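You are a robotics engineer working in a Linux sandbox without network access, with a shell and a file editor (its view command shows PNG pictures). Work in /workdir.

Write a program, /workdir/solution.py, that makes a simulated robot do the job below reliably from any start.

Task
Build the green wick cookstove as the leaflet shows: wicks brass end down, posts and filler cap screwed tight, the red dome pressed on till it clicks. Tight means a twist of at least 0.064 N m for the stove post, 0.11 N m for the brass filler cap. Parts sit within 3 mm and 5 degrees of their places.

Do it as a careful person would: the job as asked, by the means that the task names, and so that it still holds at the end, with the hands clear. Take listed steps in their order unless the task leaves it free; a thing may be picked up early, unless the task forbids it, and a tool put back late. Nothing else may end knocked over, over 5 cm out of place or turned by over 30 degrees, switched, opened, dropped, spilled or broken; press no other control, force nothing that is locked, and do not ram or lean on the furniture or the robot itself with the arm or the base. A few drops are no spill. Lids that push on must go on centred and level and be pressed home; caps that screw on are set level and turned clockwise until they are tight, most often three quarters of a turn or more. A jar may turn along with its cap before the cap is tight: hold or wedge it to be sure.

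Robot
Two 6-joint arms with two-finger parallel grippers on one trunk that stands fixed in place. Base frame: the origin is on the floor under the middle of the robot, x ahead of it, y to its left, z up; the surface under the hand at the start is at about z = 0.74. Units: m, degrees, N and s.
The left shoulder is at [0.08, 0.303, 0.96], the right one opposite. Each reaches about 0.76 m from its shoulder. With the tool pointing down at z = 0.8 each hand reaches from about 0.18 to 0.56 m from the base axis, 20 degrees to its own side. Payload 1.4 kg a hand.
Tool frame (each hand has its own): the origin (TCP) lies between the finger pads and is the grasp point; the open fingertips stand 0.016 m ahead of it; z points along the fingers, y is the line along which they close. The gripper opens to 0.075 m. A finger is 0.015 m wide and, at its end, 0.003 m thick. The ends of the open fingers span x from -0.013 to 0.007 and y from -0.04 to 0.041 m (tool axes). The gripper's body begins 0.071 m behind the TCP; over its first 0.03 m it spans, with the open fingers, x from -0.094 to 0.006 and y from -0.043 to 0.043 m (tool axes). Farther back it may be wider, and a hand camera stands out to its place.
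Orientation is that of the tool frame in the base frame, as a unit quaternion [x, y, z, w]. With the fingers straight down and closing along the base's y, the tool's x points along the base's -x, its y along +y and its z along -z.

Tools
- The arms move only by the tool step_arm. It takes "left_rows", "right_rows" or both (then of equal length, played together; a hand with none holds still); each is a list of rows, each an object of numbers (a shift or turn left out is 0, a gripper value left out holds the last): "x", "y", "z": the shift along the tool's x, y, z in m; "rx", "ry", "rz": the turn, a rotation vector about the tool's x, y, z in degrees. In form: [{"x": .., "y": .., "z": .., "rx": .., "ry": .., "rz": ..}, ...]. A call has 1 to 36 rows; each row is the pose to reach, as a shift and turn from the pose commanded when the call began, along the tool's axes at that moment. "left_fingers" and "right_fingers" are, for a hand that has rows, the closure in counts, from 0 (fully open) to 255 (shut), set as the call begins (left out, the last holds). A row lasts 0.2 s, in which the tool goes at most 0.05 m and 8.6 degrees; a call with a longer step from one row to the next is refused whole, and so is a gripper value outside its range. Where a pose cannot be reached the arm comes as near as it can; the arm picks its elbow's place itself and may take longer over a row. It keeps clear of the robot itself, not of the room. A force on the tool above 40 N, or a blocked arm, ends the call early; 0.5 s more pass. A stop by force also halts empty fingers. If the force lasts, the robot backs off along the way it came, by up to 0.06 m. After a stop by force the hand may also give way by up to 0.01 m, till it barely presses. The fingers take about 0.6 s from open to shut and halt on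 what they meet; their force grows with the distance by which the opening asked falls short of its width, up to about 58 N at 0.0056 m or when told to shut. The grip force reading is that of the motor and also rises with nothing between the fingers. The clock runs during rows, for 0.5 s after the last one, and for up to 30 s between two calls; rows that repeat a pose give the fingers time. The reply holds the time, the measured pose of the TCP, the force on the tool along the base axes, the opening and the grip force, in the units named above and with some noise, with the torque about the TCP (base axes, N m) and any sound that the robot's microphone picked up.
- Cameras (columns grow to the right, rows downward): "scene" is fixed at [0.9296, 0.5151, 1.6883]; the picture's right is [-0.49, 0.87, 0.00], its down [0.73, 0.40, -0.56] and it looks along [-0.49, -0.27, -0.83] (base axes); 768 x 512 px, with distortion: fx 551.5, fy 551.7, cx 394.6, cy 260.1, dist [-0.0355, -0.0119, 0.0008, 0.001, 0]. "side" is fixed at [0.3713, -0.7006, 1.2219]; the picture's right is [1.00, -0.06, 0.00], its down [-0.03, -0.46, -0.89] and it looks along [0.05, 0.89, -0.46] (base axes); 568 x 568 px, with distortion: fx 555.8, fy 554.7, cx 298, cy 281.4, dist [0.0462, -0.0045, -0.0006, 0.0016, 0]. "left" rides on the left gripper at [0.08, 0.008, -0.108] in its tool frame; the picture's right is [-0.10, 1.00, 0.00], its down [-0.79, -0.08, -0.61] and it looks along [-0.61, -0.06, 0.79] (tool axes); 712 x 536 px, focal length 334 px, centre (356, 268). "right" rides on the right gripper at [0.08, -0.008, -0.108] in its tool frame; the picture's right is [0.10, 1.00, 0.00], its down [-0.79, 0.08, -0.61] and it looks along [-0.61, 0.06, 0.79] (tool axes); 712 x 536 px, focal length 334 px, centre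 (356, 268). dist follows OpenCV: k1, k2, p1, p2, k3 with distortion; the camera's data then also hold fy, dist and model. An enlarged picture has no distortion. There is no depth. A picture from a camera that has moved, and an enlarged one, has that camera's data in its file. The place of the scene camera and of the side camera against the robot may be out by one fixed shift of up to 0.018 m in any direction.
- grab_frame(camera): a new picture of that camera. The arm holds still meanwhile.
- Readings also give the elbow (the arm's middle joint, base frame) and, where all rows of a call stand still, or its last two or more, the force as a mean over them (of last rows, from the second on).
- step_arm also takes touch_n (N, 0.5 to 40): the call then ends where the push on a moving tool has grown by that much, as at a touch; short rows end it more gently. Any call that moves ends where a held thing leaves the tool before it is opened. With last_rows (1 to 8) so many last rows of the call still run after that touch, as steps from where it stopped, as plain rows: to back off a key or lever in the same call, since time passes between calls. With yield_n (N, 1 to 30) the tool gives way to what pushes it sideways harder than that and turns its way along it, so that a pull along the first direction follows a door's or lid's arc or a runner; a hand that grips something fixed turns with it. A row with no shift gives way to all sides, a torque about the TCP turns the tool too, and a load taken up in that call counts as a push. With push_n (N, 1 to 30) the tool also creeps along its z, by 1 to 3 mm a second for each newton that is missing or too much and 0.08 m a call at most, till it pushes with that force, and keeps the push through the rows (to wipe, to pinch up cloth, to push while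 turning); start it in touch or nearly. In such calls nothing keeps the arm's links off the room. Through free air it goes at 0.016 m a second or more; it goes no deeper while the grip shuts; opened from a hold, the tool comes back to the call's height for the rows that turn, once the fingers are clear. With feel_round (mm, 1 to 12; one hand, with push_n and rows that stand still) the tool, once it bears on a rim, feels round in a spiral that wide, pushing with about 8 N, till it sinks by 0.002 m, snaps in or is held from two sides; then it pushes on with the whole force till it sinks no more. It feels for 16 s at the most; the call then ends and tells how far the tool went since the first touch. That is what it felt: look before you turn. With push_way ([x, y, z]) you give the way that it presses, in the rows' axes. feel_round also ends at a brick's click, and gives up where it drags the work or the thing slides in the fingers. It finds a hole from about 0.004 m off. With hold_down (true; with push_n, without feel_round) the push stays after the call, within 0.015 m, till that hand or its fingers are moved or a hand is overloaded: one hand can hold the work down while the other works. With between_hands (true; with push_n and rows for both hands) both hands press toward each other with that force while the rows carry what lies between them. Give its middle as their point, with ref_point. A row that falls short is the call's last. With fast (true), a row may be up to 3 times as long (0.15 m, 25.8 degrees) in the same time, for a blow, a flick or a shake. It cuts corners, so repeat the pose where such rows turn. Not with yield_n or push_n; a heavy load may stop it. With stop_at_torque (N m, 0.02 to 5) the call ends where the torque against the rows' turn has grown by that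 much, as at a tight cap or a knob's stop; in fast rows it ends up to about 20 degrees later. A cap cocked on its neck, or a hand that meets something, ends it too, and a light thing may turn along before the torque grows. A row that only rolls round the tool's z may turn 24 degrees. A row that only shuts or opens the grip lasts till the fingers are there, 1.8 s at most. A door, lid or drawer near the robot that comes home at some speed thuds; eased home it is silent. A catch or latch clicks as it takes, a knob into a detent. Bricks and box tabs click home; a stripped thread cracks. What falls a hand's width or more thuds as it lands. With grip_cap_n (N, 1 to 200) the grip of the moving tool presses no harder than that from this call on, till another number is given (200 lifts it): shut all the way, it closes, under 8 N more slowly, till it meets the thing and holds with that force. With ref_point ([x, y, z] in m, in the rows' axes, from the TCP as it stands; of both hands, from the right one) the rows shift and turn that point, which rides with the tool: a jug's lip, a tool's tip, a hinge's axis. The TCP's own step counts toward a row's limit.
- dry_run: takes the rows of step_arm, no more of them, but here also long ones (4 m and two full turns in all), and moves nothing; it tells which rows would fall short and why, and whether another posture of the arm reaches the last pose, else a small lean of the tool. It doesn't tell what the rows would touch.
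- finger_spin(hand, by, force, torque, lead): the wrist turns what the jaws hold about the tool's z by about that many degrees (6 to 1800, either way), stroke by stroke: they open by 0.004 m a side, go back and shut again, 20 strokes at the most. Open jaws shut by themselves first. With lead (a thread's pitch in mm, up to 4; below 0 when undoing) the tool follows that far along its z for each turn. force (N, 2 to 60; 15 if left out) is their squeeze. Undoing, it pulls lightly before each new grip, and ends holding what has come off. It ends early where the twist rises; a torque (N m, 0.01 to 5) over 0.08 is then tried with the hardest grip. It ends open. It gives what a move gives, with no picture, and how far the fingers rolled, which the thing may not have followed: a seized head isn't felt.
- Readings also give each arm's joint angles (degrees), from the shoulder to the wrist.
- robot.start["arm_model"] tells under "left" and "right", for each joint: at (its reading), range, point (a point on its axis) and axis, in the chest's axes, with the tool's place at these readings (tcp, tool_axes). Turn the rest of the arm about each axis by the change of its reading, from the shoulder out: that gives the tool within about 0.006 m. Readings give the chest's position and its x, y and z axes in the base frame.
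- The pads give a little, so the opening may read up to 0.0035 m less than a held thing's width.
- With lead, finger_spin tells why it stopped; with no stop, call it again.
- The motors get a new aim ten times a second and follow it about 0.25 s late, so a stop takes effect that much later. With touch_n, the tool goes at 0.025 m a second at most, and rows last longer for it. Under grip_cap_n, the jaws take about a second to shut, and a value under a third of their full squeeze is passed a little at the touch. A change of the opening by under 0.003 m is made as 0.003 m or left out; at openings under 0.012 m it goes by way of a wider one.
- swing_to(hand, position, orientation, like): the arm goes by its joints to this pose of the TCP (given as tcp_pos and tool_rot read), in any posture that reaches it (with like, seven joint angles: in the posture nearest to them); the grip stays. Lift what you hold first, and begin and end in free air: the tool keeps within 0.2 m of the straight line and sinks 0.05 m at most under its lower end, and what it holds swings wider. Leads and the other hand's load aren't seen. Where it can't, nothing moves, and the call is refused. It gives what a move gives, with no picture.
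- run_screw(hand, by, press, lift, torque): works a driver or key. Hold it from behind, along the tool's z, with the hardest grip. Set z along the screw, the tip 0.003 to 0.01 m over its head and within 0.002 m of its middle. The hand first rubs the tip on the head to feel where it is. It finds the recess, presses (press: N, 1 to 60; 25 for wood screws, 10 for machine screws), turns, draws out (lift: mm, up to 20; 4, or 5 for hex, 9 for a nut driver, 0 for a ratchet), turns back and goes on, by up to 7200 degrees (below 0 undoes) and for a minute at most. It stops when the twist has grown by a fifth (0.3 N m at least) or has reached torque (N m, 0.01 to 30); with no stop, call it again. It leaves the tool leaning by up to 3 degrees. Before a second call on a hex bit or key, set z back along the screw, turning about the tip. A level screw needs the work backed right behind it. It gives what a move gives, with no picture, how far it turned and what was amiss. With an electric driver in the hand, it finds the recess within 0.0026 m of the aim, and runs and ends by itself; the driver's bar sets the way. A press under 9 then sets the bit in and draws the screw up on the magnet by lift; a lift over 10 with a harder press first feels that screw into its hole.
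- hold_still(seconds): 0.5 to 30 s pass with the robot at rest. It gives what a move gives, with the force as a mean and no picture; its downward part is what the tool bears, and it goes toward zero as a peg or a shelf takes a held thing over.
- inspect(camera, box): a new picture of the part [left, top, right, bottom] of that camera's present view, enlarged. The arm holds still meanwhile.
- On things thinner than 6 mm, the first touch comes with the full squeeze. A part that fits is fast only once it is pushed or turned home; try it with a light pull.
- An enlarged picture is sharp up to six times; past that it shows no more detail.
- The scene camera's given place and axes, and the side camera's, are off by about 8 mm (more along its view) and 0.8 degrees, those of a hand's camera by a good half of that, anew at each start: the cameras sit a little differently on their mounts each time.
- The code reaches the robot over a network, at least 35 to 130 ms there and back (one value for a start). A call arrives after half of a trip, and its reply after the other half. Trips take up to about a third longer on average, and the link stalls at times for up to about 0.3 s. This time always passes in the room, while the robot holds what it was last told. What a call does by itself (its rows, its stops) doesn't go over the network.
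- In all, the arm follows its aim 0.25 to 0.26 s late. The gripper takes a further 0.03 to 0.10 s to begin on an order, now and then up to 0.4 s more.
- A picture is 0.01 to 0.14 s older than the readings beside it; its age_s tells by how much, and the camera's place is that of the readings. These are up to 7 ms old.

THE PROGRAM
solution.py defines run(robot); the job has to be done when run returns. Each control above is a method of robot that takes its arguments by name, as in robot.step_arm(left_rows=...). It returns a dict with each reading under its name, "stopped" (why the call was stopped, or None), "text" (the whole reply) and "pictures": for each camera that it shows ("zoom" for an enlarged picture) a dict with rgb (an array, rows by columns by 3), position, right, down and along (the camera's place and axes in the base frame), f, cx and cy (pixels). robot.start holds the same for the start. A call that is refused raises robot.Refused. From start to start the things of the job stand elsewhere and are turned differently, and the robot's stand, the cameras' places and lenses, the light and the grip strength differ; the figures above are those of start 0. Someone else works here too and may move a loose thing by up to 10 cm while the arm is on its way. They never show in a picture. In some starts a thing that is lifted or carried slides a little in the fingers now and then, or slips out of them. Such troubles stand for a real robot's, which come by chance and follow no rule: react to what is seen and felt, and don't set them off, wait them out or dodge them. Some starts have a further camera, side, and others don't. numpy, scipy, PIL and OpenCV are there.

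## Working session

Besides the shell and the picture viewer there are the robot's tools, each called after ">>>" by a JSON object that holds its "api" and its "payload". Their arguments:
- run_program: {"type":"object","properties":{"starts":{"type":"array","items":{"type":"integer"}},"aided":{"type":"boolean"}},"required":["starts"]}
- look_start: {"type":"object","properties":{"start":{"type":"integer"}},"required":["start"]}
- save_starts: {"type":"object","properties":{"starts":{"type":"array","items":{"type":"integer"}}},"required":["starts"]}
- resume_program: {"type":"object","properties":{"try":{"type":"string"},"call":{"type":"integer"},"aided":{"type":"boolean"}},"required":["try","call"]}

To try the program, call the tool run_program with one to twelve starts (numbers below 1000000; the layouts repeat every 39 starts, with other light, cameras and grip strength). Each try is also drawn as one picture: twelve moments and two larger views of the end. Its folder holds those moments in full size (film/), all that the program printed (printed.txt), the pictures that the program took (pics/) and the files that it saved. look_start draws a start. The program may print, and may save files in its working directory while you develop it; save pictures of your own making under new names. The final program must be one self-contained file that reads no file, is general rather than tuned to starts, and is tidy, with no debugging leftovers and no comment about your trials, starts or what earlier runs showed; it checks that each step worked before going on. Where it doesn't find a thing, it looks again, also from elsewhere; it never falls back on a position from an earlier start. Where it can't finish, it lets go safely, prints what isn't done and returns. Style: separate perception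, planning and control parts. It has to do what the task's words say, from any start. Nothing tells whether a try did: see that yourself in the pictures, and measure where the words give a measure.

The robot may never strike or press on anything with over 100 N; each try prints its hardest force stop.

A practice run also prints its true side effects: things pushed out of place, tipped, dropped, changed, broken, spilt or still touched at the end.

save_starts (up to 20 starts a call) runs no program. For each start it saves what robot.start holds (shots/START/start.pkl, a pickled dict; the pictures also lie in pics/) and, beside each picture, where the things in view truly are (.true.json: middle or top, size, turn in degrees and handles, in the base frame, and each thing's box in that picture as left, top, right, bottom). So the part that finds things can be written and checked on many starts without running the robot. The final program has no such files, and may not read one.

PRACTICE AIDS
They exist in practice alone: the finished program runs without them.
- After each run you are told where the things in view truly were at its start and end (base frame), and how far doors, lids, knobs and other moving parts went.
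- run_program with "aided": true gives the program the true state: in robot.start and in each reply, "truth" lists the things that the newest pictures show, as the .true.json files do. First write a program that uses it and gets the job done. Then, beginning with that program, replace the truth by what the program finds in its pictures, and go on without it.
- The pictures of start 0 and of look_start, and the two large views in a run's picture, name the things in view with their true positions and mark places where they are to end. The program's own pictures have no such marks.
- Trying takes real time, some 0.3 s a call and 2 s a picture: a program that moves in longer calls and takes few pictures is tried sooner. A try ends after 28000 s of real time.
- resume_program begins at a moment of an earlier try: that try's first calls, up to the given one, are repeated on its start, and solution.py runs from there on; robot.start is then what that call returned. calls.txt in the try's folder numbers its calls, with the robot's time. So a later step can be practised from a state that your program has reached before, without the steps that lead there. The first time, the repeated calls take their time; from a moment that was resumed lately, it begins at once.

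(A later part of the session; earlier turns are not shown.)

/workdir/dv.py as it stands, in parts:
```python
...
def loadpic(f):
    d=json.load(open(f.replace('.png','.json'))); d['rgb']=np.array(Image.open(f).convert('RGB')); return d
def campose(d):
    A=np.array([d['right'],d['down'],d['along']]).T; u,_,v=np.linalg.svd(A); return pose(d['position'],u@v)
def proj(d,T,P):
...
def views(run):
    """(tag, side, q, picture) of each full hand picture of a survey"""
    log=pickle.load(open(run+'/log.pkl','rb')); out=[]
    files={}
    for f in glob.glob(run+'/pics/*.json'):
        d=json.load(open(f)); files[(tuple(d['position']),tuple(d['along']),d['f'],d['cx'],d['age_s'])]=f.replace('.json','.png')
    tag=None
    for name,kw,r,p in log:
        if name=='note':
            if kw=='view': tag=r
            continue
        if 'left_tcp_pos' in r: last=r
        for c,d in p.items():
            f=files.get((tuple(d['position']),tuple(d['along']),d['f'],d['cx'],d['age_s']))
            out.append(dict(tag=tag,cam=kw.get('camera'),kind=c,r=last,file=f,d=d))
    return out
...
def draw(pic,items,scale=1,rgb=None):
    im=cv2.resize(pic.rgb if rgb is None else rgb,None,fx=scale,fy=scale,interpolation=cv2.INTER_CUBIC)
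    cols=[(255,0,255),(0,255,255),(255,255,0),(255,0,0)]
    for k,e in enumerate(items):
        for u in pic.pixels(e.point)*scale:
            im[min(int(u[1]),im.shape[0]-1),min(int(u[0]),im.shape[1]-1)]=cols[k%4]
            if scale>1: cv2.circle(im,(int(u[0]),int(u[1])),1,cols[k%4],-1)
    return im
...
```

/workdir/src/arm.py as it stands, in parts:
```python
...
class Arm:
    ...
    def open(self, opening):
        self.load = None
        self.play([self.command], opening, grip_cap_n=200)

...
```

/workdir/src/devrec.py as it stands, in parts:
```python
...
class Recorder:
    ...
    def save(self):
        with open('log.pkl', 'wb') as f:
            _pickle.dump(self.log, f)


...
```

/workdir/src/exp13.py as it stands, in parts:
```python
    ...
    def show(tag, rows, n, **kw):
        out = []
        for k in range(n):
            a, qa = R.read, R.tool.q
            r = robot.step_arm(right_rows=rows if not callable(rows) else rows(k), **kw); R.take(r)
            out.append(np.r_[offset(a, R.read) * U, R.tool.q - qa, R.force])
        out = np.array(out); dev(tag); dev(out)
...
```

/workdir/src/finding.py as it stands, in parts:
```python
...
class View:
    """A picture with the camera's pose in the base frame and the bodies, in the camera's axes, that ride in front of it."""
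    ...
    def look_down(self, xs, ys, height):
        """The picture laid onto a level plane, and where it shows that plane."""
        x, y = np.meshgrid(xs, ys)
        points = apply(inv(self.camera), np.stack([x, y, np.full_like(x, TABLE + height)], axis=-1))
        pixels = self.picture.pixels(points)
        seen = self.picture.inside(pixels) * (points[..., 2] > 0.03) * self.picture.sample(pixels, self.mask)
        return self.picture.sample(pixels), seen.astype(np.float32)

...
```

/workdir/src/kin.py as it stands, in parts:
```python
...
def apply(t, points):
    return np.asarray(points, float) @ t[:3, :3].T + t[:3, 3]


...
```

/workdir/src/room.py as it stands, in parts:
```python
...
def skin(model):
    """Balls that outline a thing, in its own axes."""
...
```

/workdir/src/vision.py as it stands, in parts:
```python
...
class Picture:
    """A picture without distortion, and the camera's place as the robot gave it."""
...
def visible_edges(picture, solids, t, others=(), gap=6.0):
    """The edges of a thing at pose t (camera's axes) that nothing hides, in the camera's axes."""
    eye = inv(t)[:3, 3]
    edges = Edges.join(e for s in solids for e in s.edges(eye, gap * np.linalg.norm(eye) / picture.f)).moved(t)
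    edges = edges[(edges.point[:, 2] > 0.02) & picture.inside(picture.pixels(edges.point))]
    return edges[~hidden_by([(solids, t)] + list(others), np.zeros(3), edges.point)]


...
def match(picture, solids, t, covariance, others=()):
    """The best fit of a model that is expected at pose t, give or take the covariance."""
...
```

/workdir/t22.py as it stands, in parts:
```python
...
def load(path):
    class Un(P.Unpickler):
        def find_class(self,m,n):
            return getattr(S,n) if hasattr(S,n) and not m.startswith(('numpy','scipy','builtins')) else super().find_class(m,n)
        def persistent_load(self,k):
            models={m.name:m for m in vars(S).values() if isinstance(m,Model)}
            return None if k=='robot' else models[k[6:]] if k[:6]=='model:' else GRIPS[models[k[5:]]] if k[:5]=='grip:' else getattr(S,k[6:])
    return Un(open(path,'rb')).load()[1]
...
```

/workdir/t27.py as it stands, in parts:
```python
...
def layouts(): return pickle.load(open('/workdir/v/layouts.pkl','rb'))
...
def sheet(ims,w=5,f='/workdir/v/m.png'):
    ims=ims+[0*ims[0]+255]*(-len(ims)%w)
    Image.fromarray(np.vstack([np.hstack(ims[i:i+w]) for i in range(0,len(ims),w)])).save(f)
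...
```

```bash
cd /workdir
sed -n '/PLAN/,/SEATED/p' runs/024_start33/dev.txt | head -118 | cut -c1-150 | sed 's/ [0-9]* [0-9]*\]/]/'
```

```text
[28] PLAN post left 1.24 [(36, -59), (36, -29)]
[31] obs post block f986 score 0.82 n132 [-9.12 -0.23  3.32 -0.01  0.69  0.39]
[31] obs post f986 score 0.72 n166 [-2.72  0.22  2.28  0.5   0.87 -0.01]
[33] obs post f729 score 0.72 n159 [ 0.58  0.17  4.52 -0.17  0.57 -0.03]
[40] at grip w26.1 F [-1.9  3.4 -0.4] T [ 0.    0.02 -0.01] [-0.51  0.14 -0.62  0.24  0.05 -0.02]  
[41] gripped w12.9 F [-0.3  2.3  0.3] T [-0.03  0.01 -0.02] [-0.4  -0.17 -0.41  0.28 -0.02 -0.06]  
[43] obs post f486 score 0.73 n92 [ 1.61  2.62  6.83  1.48 -0.06  0.04]
[43] held [ 1.1   2.35  7.11  1.64 -0.24  0.1 ]
[47] obs tank f334 score 0.85 n136 [-0.44 -1.58 -3.26 -0.43  0.28  0.12]
[47] obs tank f542 score 0.79 n672 [-0.39 -0.46  0.22 -0.   -0.11 -0.15]
[47] obs post f334 score 0.89 n65 [ 6.86  1.32 -3.57  0.4  -2.7   0.31]
[47] obs post f542 score 0.98 n44 [-2.9   2.56 -1.76  1.55  2.34  0.08]
[48] drop 29.4 miss [-1.    0.55 27.88 -0.04  0.19] F [1.4 0.2 0.3] w12.9  
[49] drop 9.2 miss [ 0.41  0.44 20.7  -0.04  0.19] F [-1.3  1.4 -0.5] w12.9  
[51] obs tank f334 score 0.80 n199 [ 0.61  0.62 -3.11 -0.02  0.06 -0.01]
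[51] obs tank f932 score 0.77 n587 [ 0.16 -0.04  0.35  0.02 -0.07  0.19]
[51] obs post f334 score 0.87 n64 [ 0.85  0.18 -1.81  0.01 -0.97  0.03]
[51] obs post f932 score 0.98 n67 [-2.84  1.62 -1.31  0.59  1.12  0.02]
[52] drop 2.4 miss [ 1.14 -0.38 19.89 -0.22  0.5 ] F [-0.1  0.3 -0.1] w12.9  
[53] drop 2.4 miss [ 1.23 -0.5  16.72 -0.09  0.07] F [-2.4  0.4 -0.6] w12.9  
[54] drop 2.4 miss [-0.6   0.06 14.51  0.27 -0.1 ] F [ 0.4 -0.5  5.3] w12.9  
[56] obs tank f334 score 0.80 n227 [ 1.41 -0.15 -1.09 -0.05  0.02 -0.32]
[56] obs tank f962 score 0.78 n594 [-0.39  0.04  0.21  0.08 -0.04  0.26]
[56] obs post f334 score 0.86 n61 [ 0.98  1.18 -0.01  0.03 -0.97 -0.1 ]
[56] obs post f962 score 0.97 n64 [-2.13 -1.06 -0.53 -0.38  0.96  0.11]
[57] drop -1.8 miss [ 2.19 -1.62 15.85 -0.01  0.45] F [ 1.8 -0.9  2.4] w12.9  
[58] drop 0.3 miss [ 1.58  0.83 17.1   0.1  -0.49] F [ 1.4 -1.  -0.3] w12.9  
[59] drop 2.4 miss [ 1.43  1.47 15.65 -0.11 -0.24] F [ 1.9 -1.6  3.3] w12.9  
[60] drop 0.2 miss [-0.55 -0.73 13.19  0.21  0.19] F [ 3.4 -1.8 -1. ] w12.9  
[61] drop 0.5 miss [-0.87 -0.79 12.71  0.33  0.22] F [ 2.4 -0.8 -0.6] w12.9  
[62] drop 0.5 miss [-0.98 -0.9  11.71  0.33  0.22] F [ 2.2 -1.2 -0.8] w12.9  
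[63] drop 2.4 miss [-0.72 -0.5   9.87  0.09 -0.06] F [ 1.8 -1.1 -1.1] w12.9  
[64] drop 2.4 miss [-0.23  0.42  7.46  0.1   0.18] F [ 2.8 -0.8  2.8] w12.9  
[66] obs tank f334 score 0.76 n265 [-0.36  0.98 -0.04  0.06 -0.05 -0.05]
[66] obs tank f1000 score 0.75 n597 [ 0.18 -0.17  0.06  0.06 -0.05  0.14]
[66] obs post f334 score 0.83 n54 [-2.75 -1.11  0.51 -0.31  1.25 -0.06]
[66] obs post f1000 score 0.96 n59 [ 0.36  0.08 -0.3  -0.   -0.51  0.02]
[67] drop 0.3 miss [-0.49 -1.    7.56  0.31 -0.13] F [-0.2  0.6 -1.2] w12.9  
[68] drop 6.0 miss [-0.39 -0.03  5.85  0.25 -0.01] F [-1.5  0.8  7.2] w12.9  
[69] drop -3.7 miss [ 0.2  -0.91  7.   -0.02  0.35] F [ 2.1 -1.1  4.7] w12.9  
[72] obs tank f334 score 0.78 n279 [-1.62  0.17  6.59  2.92 -0.56  1.26]
[72] obs tank f608 score 0.37 n725 [ 0.54 13.84  1.8   0.21 -0.1   0.98]
[72] obs post f334 score 0.81 n62 [-25.02  -8.83  12.97  -3.45   8.7    0.15]
[72] obs post f608 score 0.72 n52 [-4.34  3.37 -1.93  0.99  0.27  0.19]
[73] drop 1.0 miss [ 3.88 -1.14  9.19 -0.81  0.19] F [-4.3  2.4 -9.1] w12.9  
[75] obs tank f428 score 0.79 n271 [-0.22  1.44  0.2   0.77  0.02  0.62]
[75] obs tank f973 score 0.11 n601 [-0.21  5.56  0.66 -0.07  0.08  0.06]
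[75] obs post f428 score 0.82 n72 [-1.89 -2.6   1.25 -0.53 -0.49  0.24]
[75] obs post f973 score 0.69 n65 [-2.53 -0.92 -0.16 -0.04  1.7   0.04]
[76] drop 6.6 miss [ 6.14 -2.17  6.36 -1.54  0.54] F [-0.2  0.7 -5.8] w12.9  
[78] obs tank f429 score 0.80 n272 [-0.45  0.54 -1.77 -0.21  0.22  0.46]
[78] obs tank f983 score 0.09 n603 [-0.79  3.05  0.97 -0.07  0.14  0.16]
[78] obs post f429 score 0.87 n67 [ 4.6   0.21 -1.73  0.53 -2.84  0.28]
[78] obs post f983 score 0.69 n60 [-2.8  -2.31  0.14 -0.69  1.97  0.09]
[79] drop 0.3 miss [10.16 -5.2  11.85 -1.7   1.22] F [ 3.3 -0.5  0.9] w12.9  
[80] drop -6.0 miss [ 7.44 -3.52 22.81 -1.14  0.87] F [-0.8  0.2 -1.1] w12.9  
[81] drop -4.0 miss [ 2.33 -0.51 23.86 -0.18  0.26] F [-2.1 -0.4 -1.9] w12.9  
[83] obs tank f334 score 0.79 n243 [-0.86 -0.48 -4.15 -1.95 -0.07  0.58]
[83] obs tank f895 score 0.18 n576 [-0.19  0.42 -0.   -0.03  0.    0.08]
[83] obs post f334 score 0.85 n61 [ 7.13 -0.54 -5.94  1.03 -2.93  0.56]
[83] obs post f895 score 0.90 n63 [-1.64 -5.53  0.4  -1.35  2.65  0.16]
[84] drop -3.2 miss [ 2.21 -0.55 34.29 -0.44 -0.32] F [-4.6  2.5 -1.6] w12.9  
[85] drop -3.5 miss [ 0.72 -0.01 38.04  0.15  0.13] F [ 0.1  0.6 -0.8] w12.9  
[88] obs tank f334 score 0.83 n229 [-1.06  0.44 -0.06 -1.08  0.14  0.08]
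[88] obs tank f567 score 0.79 n693 [-0.62  1.34 -0.49 -0.03 -0.03  1.13]
[88] obs post f334 score 0.91 n67 [ 6.64  3.51 -7.12  0.49 -1.45 -0.51]
[88] obs post f567 score 0.97 n45 [ 2.18  2.76  3.15  2.16 -0.44  0.12]
[89] drop 10.7 miss [-2.85  0.41 24.05  0.2  -0.12] F [-3.6  2.7 -1.8] w12.9  
[90] drop 5.3 miss [-0.41  0.01 19.6   0.08 -0.14] F [ 0.3 -0.6 -0.9] w12.9  
[92] obs tank f418 score 0.80 n256 [-0.79 -0.38  0.16 -0.3  -0.08 -0.3 ]
[92] obs tank f947 score 0.78 n577 [-0.07 -0.45 -0.13 -0.01 -0.01  0.2 ]
[92] obs post f418 score 0.91 n84 [ 0.42 -0.26 -0.49  0.11 -0.05 -0.15]
[92] obs post f947 score 0.96 n69 [ 1.15 -0.7   0.11 -0.21 -0.21  0.05]
[93] drop 2.4 miss [-1.04  1.35 16.13  0.46 -0.25] F [-1.8  0.4 -1.2] w12.9  
[94] drop 2.4 miss [ 0.14  0.12 15.86  0.22 -0.05] F [-0.2  0.2 -0.2] w12.9  
[95] drop 2.4 miss [ 0.08 -0.08 13.14  0.22 -0.05] F [ 1.8 -1.4  1.1] w12.9  
[96] drop 2.4 miss [-0.11 -0.12 11.07  0.14  0.25] F [ 2.4 -0.9  5.1] w12.9  
[98] obs tank f430 score 0.80 n276 [-1.35  0.7   0.21 -0.21 -0.12  0.04]
[98] obs tank f986 score 0.78 n593 [ 0.24 -0.21 -0.06 -0.02  0.01  0.05]
[98] obs post f430 score 0.90 n82 [ 0.2  -1.51 -0.14  0.09  0.07  0.09]
[98] obs post f986 score 0.96 n63 [ 0.68 -0.26  0.07 -0.09 -0.28 -0.03]
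[99] drop -2.0 miss [ 1.28 -0.71 11.39  0.19  0.3 ] F [ 0.6 -0.8  0.4] w12.9  
[100] drop 2.4 miss [ 1.68 -0.67 11.   -0.27 -0.01] F [ 2.  -0.5  4.5] w12.9  
[101] drop -1.4 miss [ 0.24 -0.9   7.55  0.24  0.37] F [ 4.2 -1.9  0.1] w12.9  
[102] drop 6.0 miss [0.73 0.01 6.84 0.19 0.28] F [ 1.5 -0.8 -0.2] w12.9  
[103] drop 5.2 miss [-0.07 -0.08  2.09  0.55  0.08] F [ 2.2 -0.2  4.6] w12.9  
[107] obs tank f629 score 0.90 n134 [-0.99 -1.2  -0.61 -0.21  0.22  0.1 ]
[107] obs tank f1034 score 0.76 n601 [-0.36  0.04 -0.    0.    0.    0.15]
[107] obs post f629 score 0.84 n164 [ 0.7   0.52 -1.33 -0.09  0.29 -0.12]
[107] obs post f1034 score 0.89 n134 [ 0.61 -0.69 -0.82  0.28 -0.52  0.06]
[107] SEATED post True [ 0.33 -0.29  0.04]
[198] PLAN post right 1.27 [(36, 0), (36, 54)]
[200] obs post block f697 score 0.47 n24 [ 8.81 -2.54 -0.75 -0.03 -0.35  0.15]
[200] obs post f697 score 0.82 n103 [ 7.8  -1.09 -1.51  0.23 -0.09  0.16]
[202] obs post f725 score 0.79 n154 [-0.38 -1.33  0.23 -0.54  0.21  0.01]
[205] at grip w26.1 F [-0.4  0.9  0.7] T [-0.01  0.    0.  ] [ 0.11 -0.1   1.43  0.12  0.17 -0.3 ]  
[206] gripped w12.9 F [0.4 0.  2.5] T [0.   0.07 0.01] [ 0.29 -0.19  1.27  0.1  -0.14 -0.36]  
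[208] obs post f478 score 0.87 n101 [-0.18  0.88 -0.63  0.67 -0.08  0.  ]
[208] held [ 0.03  1.4  -1.86  0.78 -0.02  0.36]
[213] obs tank f422 score 0.79 n284 [-0.72  0.32  1.78  0.11  0.13  0.07]
[213] obs tank f546 score 0.73 n604 [-0.02 -4.74 -1.   -0.41  0.17 -0.  ]
[213] obs post f422 score 0.82 n87 [-1.41 -0.13  1.61  1.38 -0.47 -0.2 ]
[213] obs post f546 score 0.95 n59 [-1.56  3.54 -1.4  -0.45  1.67 -0.28]
[214] drop 30.9 miss [ 0.03 -1.38 20.64  0.71  0.26] F [-0.9 -2.2 -1.9] w12.9  
[215] drop 1.9 miss [ 0.18 -0.54 18.59  0.47  0.06] F [-1.2 -0.8 -1. ] w12.9  
[217] obs tank f420 score 0.77 n323 [-1.41 -0.64  0.84 -0.05  0.1   0.13]
[217] obs tank f752 score 0.77 n686 [ 0.24 -0.18  0.02 -0.02  0.05 -0.02]
[217] obs post f420 score 0.80 n89 [ 0.93 -0.8   0.7   0.38 -0.11  0.01]
[217] obs post f752 score 0.81 n75 [-1.19  0.89 -0.24  0.07  0.69 -0.09]
[218] drop 2.4 miss [ 0.7  -0.38 16.08  0.3   0.02] F [ 0.5  0.2 -1. ] w12.9  
[219] drop 2.4 miss [ 0.49  0.24 14.53  0.16 -0.14] F [ 0.7  1.2 -1. ] w12.9  
[220] drop 2.4 miss [ 1.13  0.83 14.66  0.04 -0.03] F [ 0.9  0.  -0.1] w12.9  
[221] drop 0.5 miss [-0.09  0.52 12.86  0.16 -0.01] F [ 0.8 -0.8  0.2] w12.9  
[222] drop 2.4 miss [-0.19 -0.92  9.76  0.33  0.12] F [ 1.8  0.1 -0.1] w12.9  
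[223] drop 2.4 miss [-0.71 -0.33  8.37  0.37  0.08] F [ 0.8  1.4 -1.3] w12.9  
[224] drop 6.8 miss [-0.26 -0.21  2.02  0.3  -0.  ] F [ 0.5  0.4 -0.8] w12.9  
[225] drop 1.5 miss [-0.38 -0.23  1.62  0.37  0.07] F [-1.4 -2.2  1.2] w12.9  
[229] obs tank f806 score 0.82 n109 [-1.41  0.29 -2.16 -0.16 -0.04  0.29]
```

```bash
cd /workdir && cat > show.py <<'E'
# show.py RUN n1 n2 ... : draws the fits of the pictures of the looks that ended at these calls
from dv import *
from parts import *
import parts
M={m.name:m for m in vars(parts).values() if isinstance(m,Model)}
run=sys.argv[1]; log=pickle.load(open(run+'/log.pkl','rb')); files={}
for f in glob.glob(run+'/pics/*.json'):
    d=json.load(open(f)); files[(tuple(d['position']),tuple(d['along']),d['f'],d['cx'],d['age_s'])]=f.replace('.json','.png')
O=[]; last={}
for n,k,r,p in log:
    if p:
        d=list(p.values())[0]; last[k['camera']]=(d,files.get((tuple(d['position']),tuple(d['along']),d['f'],d['cx'],d['age_s'])))
    if n=='note' and k=='observe': O.append(dict(r,file=min(last.values(),key=lambda x:np.linalg.norm(x[0]['position']-r['camera'][:3,3]))[1]))
ims=[]
for n in sys.argv[2:]:
    A=[o for o in O if o['n']==int(n)]
    for f in sorted({o['file'] for o in A}):
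        L=[o for o in A if o['file']==f]; p=Picture(loadpic(f))
        ims.append(draw(p,[visible_edges(p,M[o['name']].solids,o['fit'],[(M[u['name']].solids,u['fit']) for u in L if u is not o],gap=5) for o in L],1))
        print(n,f,[(o['name'],round(float(o['score']),2)) for o in L])
w=min(2,len(ims)); ims+=[0*ims[0]]*(-len(ims)%w)
Image.fromarray(np.vstack([np.hstack(ims[i:i+w]) for i in range(0,len(ims),w)])).save('v/m.png')
E
python show.py runs/024_start33 51 72
```

```text
51 runs/024_start33/pics/060_left.png [('tank', 0.8), ('post', 0.87)]
51 runs/024_start33/pics/061_zoom.png [('tank', 0.77), ('post', 0.98)]
72 runs/024_start33/pics/084_left.png [('tank', 0.78), ('post', 0.81)]
72 runs/024_start33/pics/085_zoom.png [('tank', 0.37), ('post', 0.72)]
```

View /workdir/v/m.png

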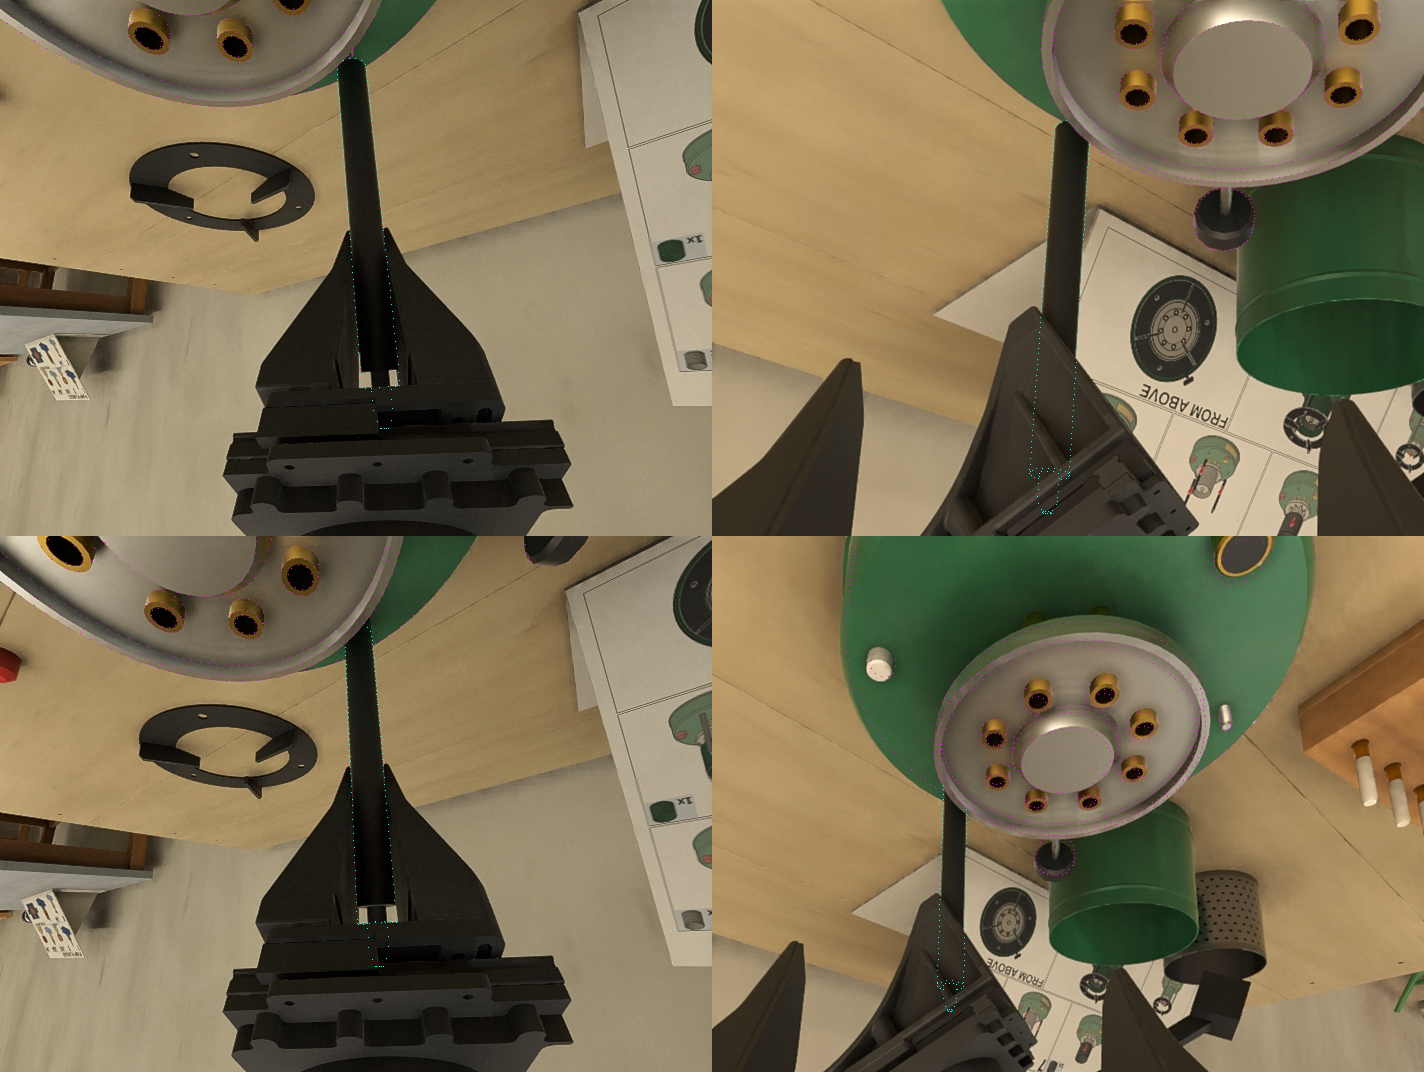

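```bash
cd /workdir && python show.py runs/024_start33 31 33 43 47
```

```text
31 runs/024_start33/pics/037_zoom.png [('post block', 0.82), ('post', 0.72)]
33 runs/024_start33/pics/040_zoom.png [('post', 0.72)]
43 runs/024_start33/pics/052_zoom.png [('post', 0.73)]
47 runs/024_start33/pics/056_left.png [('tank', 0.85), ('post', 0.89)]
47 runs/024_start33/pics/057_zoom.png [('tank', 0.79), ('post', 0.98)]
```

View /workdir/v/m.png

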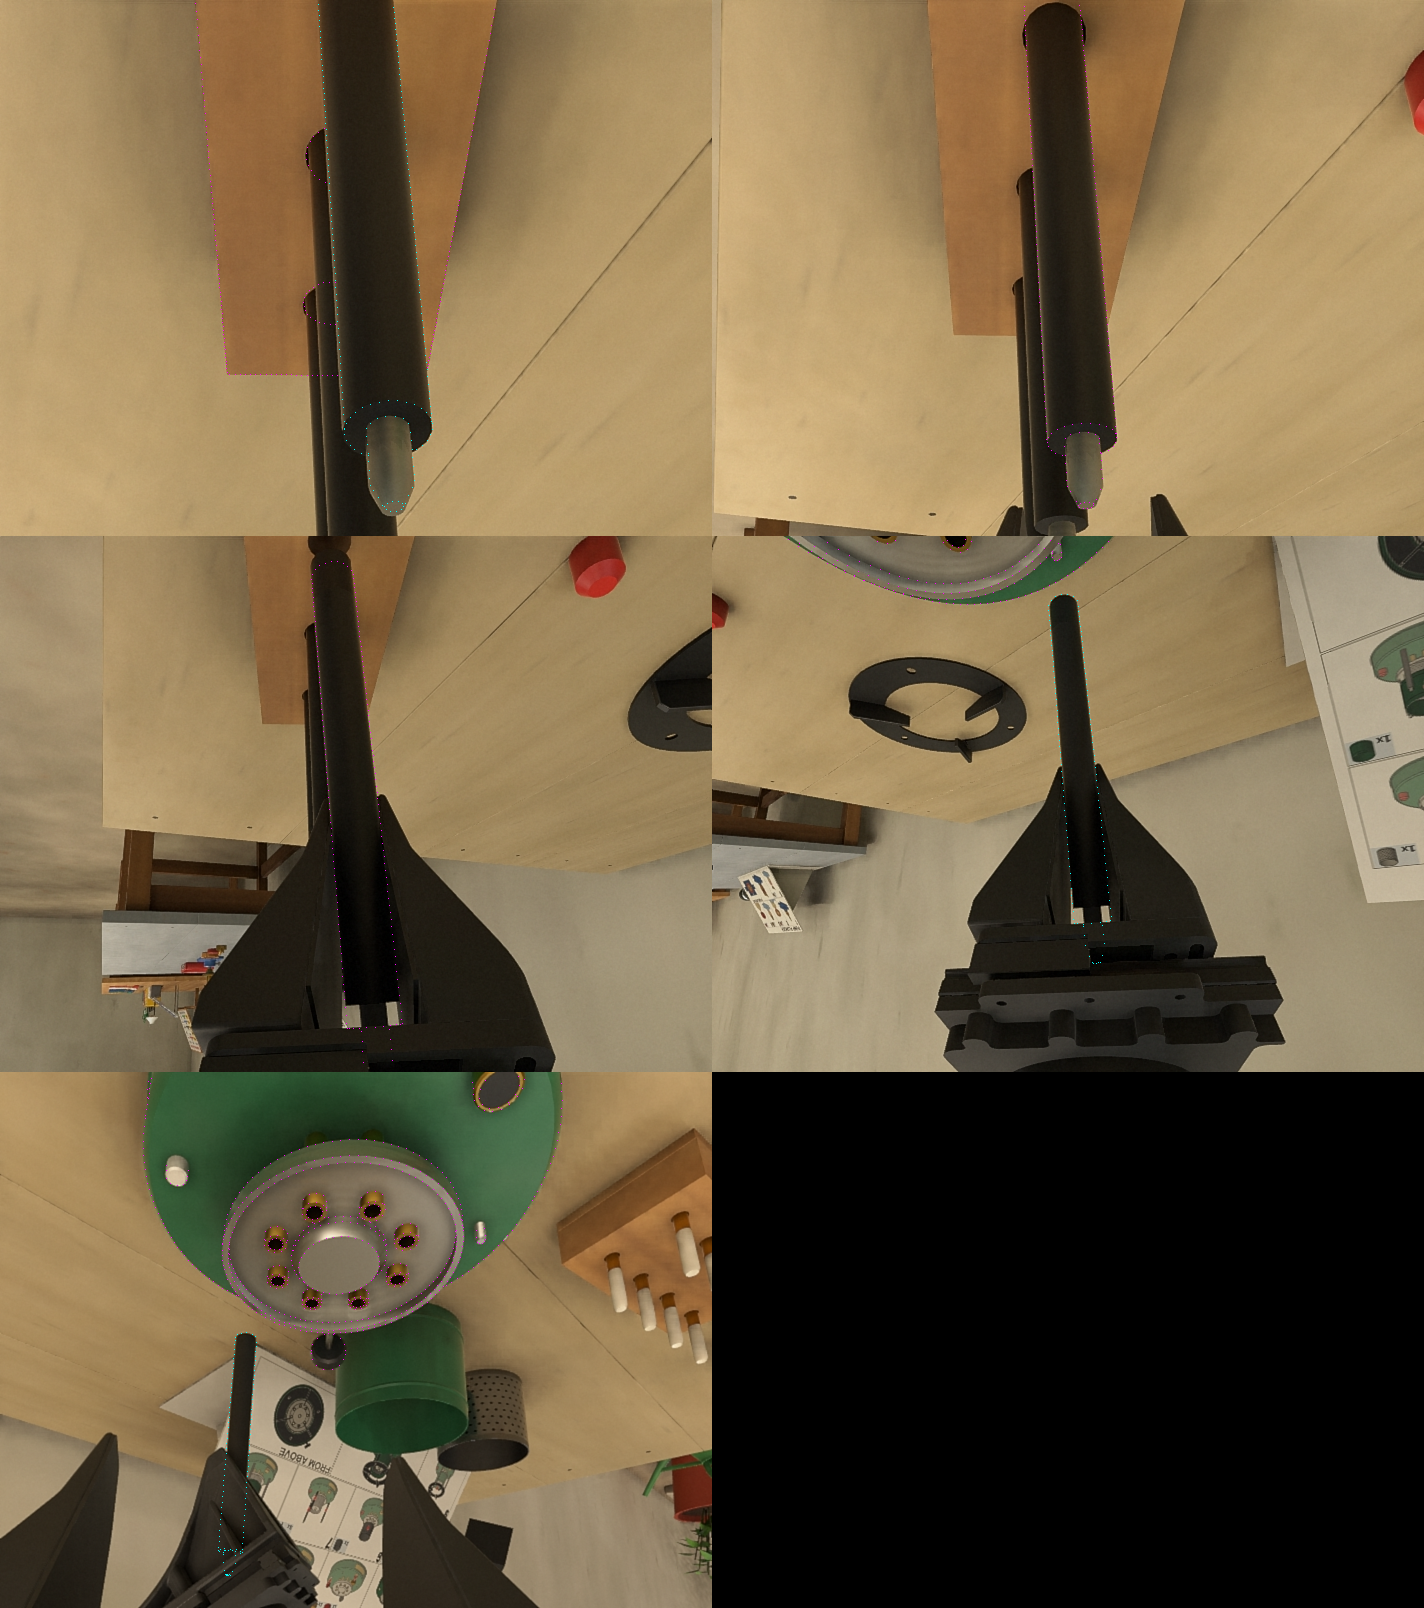

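```bash
cd /workdir
cat > t36.py <<'E'
from t27 import *
from dv import loadpic
import glob
L=layouts(); ims=[]
for i in (0,8,14,16,21,22,31,34,27,5,11,35):
    v=View(p:=Picture(loadpic(glob.glob(f'shots/{i}/pics/*scene.png')[0])),p.given)
    S=0.0032; xs=np.arange(1.05,0.05,-S); ys=np.arange(0.9,-0.6,-S)
    im,seen=v.look_down(xs,ys,0); im=np.ascontiguousarray((im*seen[...,None]).astype(np.uint8).transpose(1,0,2))
    px=lambda p:(int((.9-p[1])/S),int((1.05-p[0])/S))
    pts=np.concatenate([apply(t,skin(M[n])[:,:3]) for n,t in L[i].items()])
    cv2.polylines(im,[cv2.convexHull(np.array([px(p) for p in pts]))],True,(255,0,0))
    for x in (.2,.3,.4): cv2.line(im,px((x,.9)),px((x,.8)),(0,255,255)); cv2.line(im,px((x,-.5)),px((x,-.6)),(0,255,255))
    cv2.putText(im,str(i),(3,14),0,.5,(255,255,0)); ims.append(im)
sheet(ims,3)
E
python t36.py
```

```text
(no output)
```

View /workdir/v/m.png

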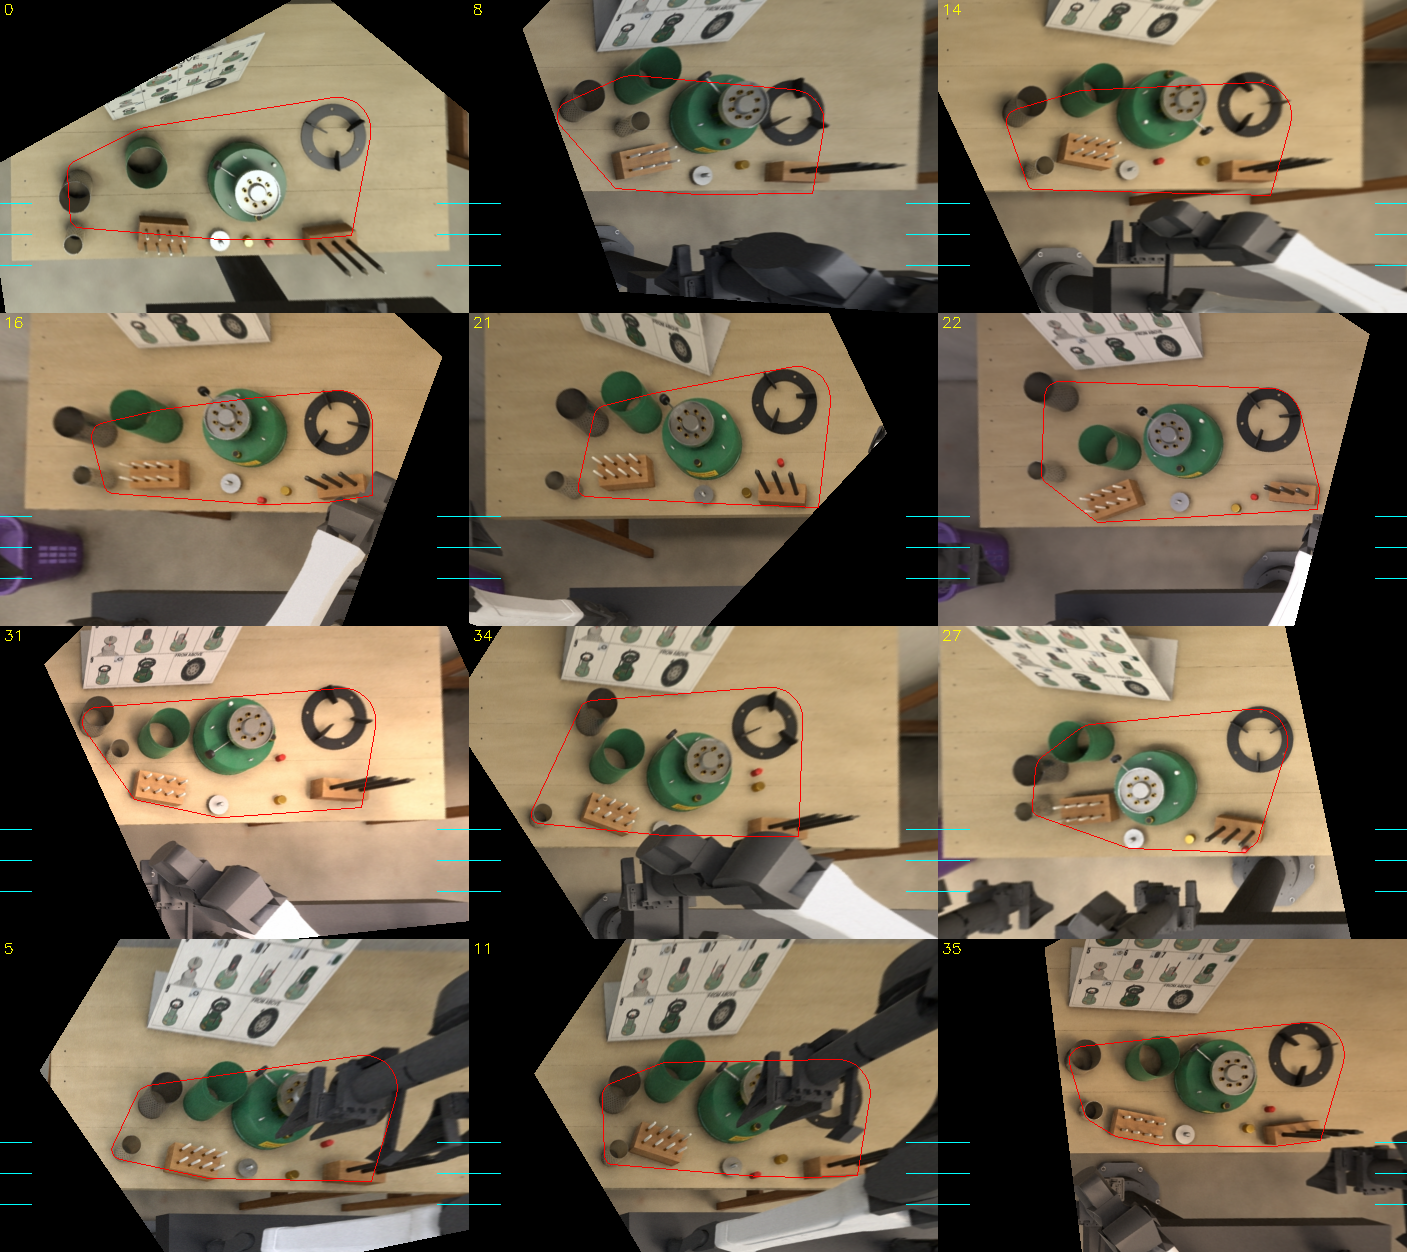

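```bash
cd /workdir && wc -l src/*.py
```

```text
   125 src/arm.py
   125 src/belief.py
    97 src/devrec.py
    12 src/exp0.py
    32 src/exp1.py
    10 src/exp10.py
    11 src/exp11.py
    12 src/exp12.py
    23 src/exp13.py
    48 src/exp14.py
    22 src/exp15.py
    35 src/exp16.py
    12 src/exp17.py
    21 src/exp18.py
    17 src/exp19.py
    59 src/exp2.py
    39 src/exp3.py
    31 src/exp3a.py
    20 src/exp4.py
    23 src/exp5.py
    31 src/exp6.py
    32 src/exp7.py
    32 src/exp8.py
    17 src/exp9.py
    25 src/exp_base.py
   125 src/eyes.py
   112 src/finding.py
   275 src/fitter.py
    45 src/job.py
   124 src/kin.py
    92 src/old_survey.py
   106 src/parts.py
   137 src/planning.py
   169 src/room.py
   180 src/shapes.py
   186 src/vision.py
   147 src/work.py
  2609 total
```

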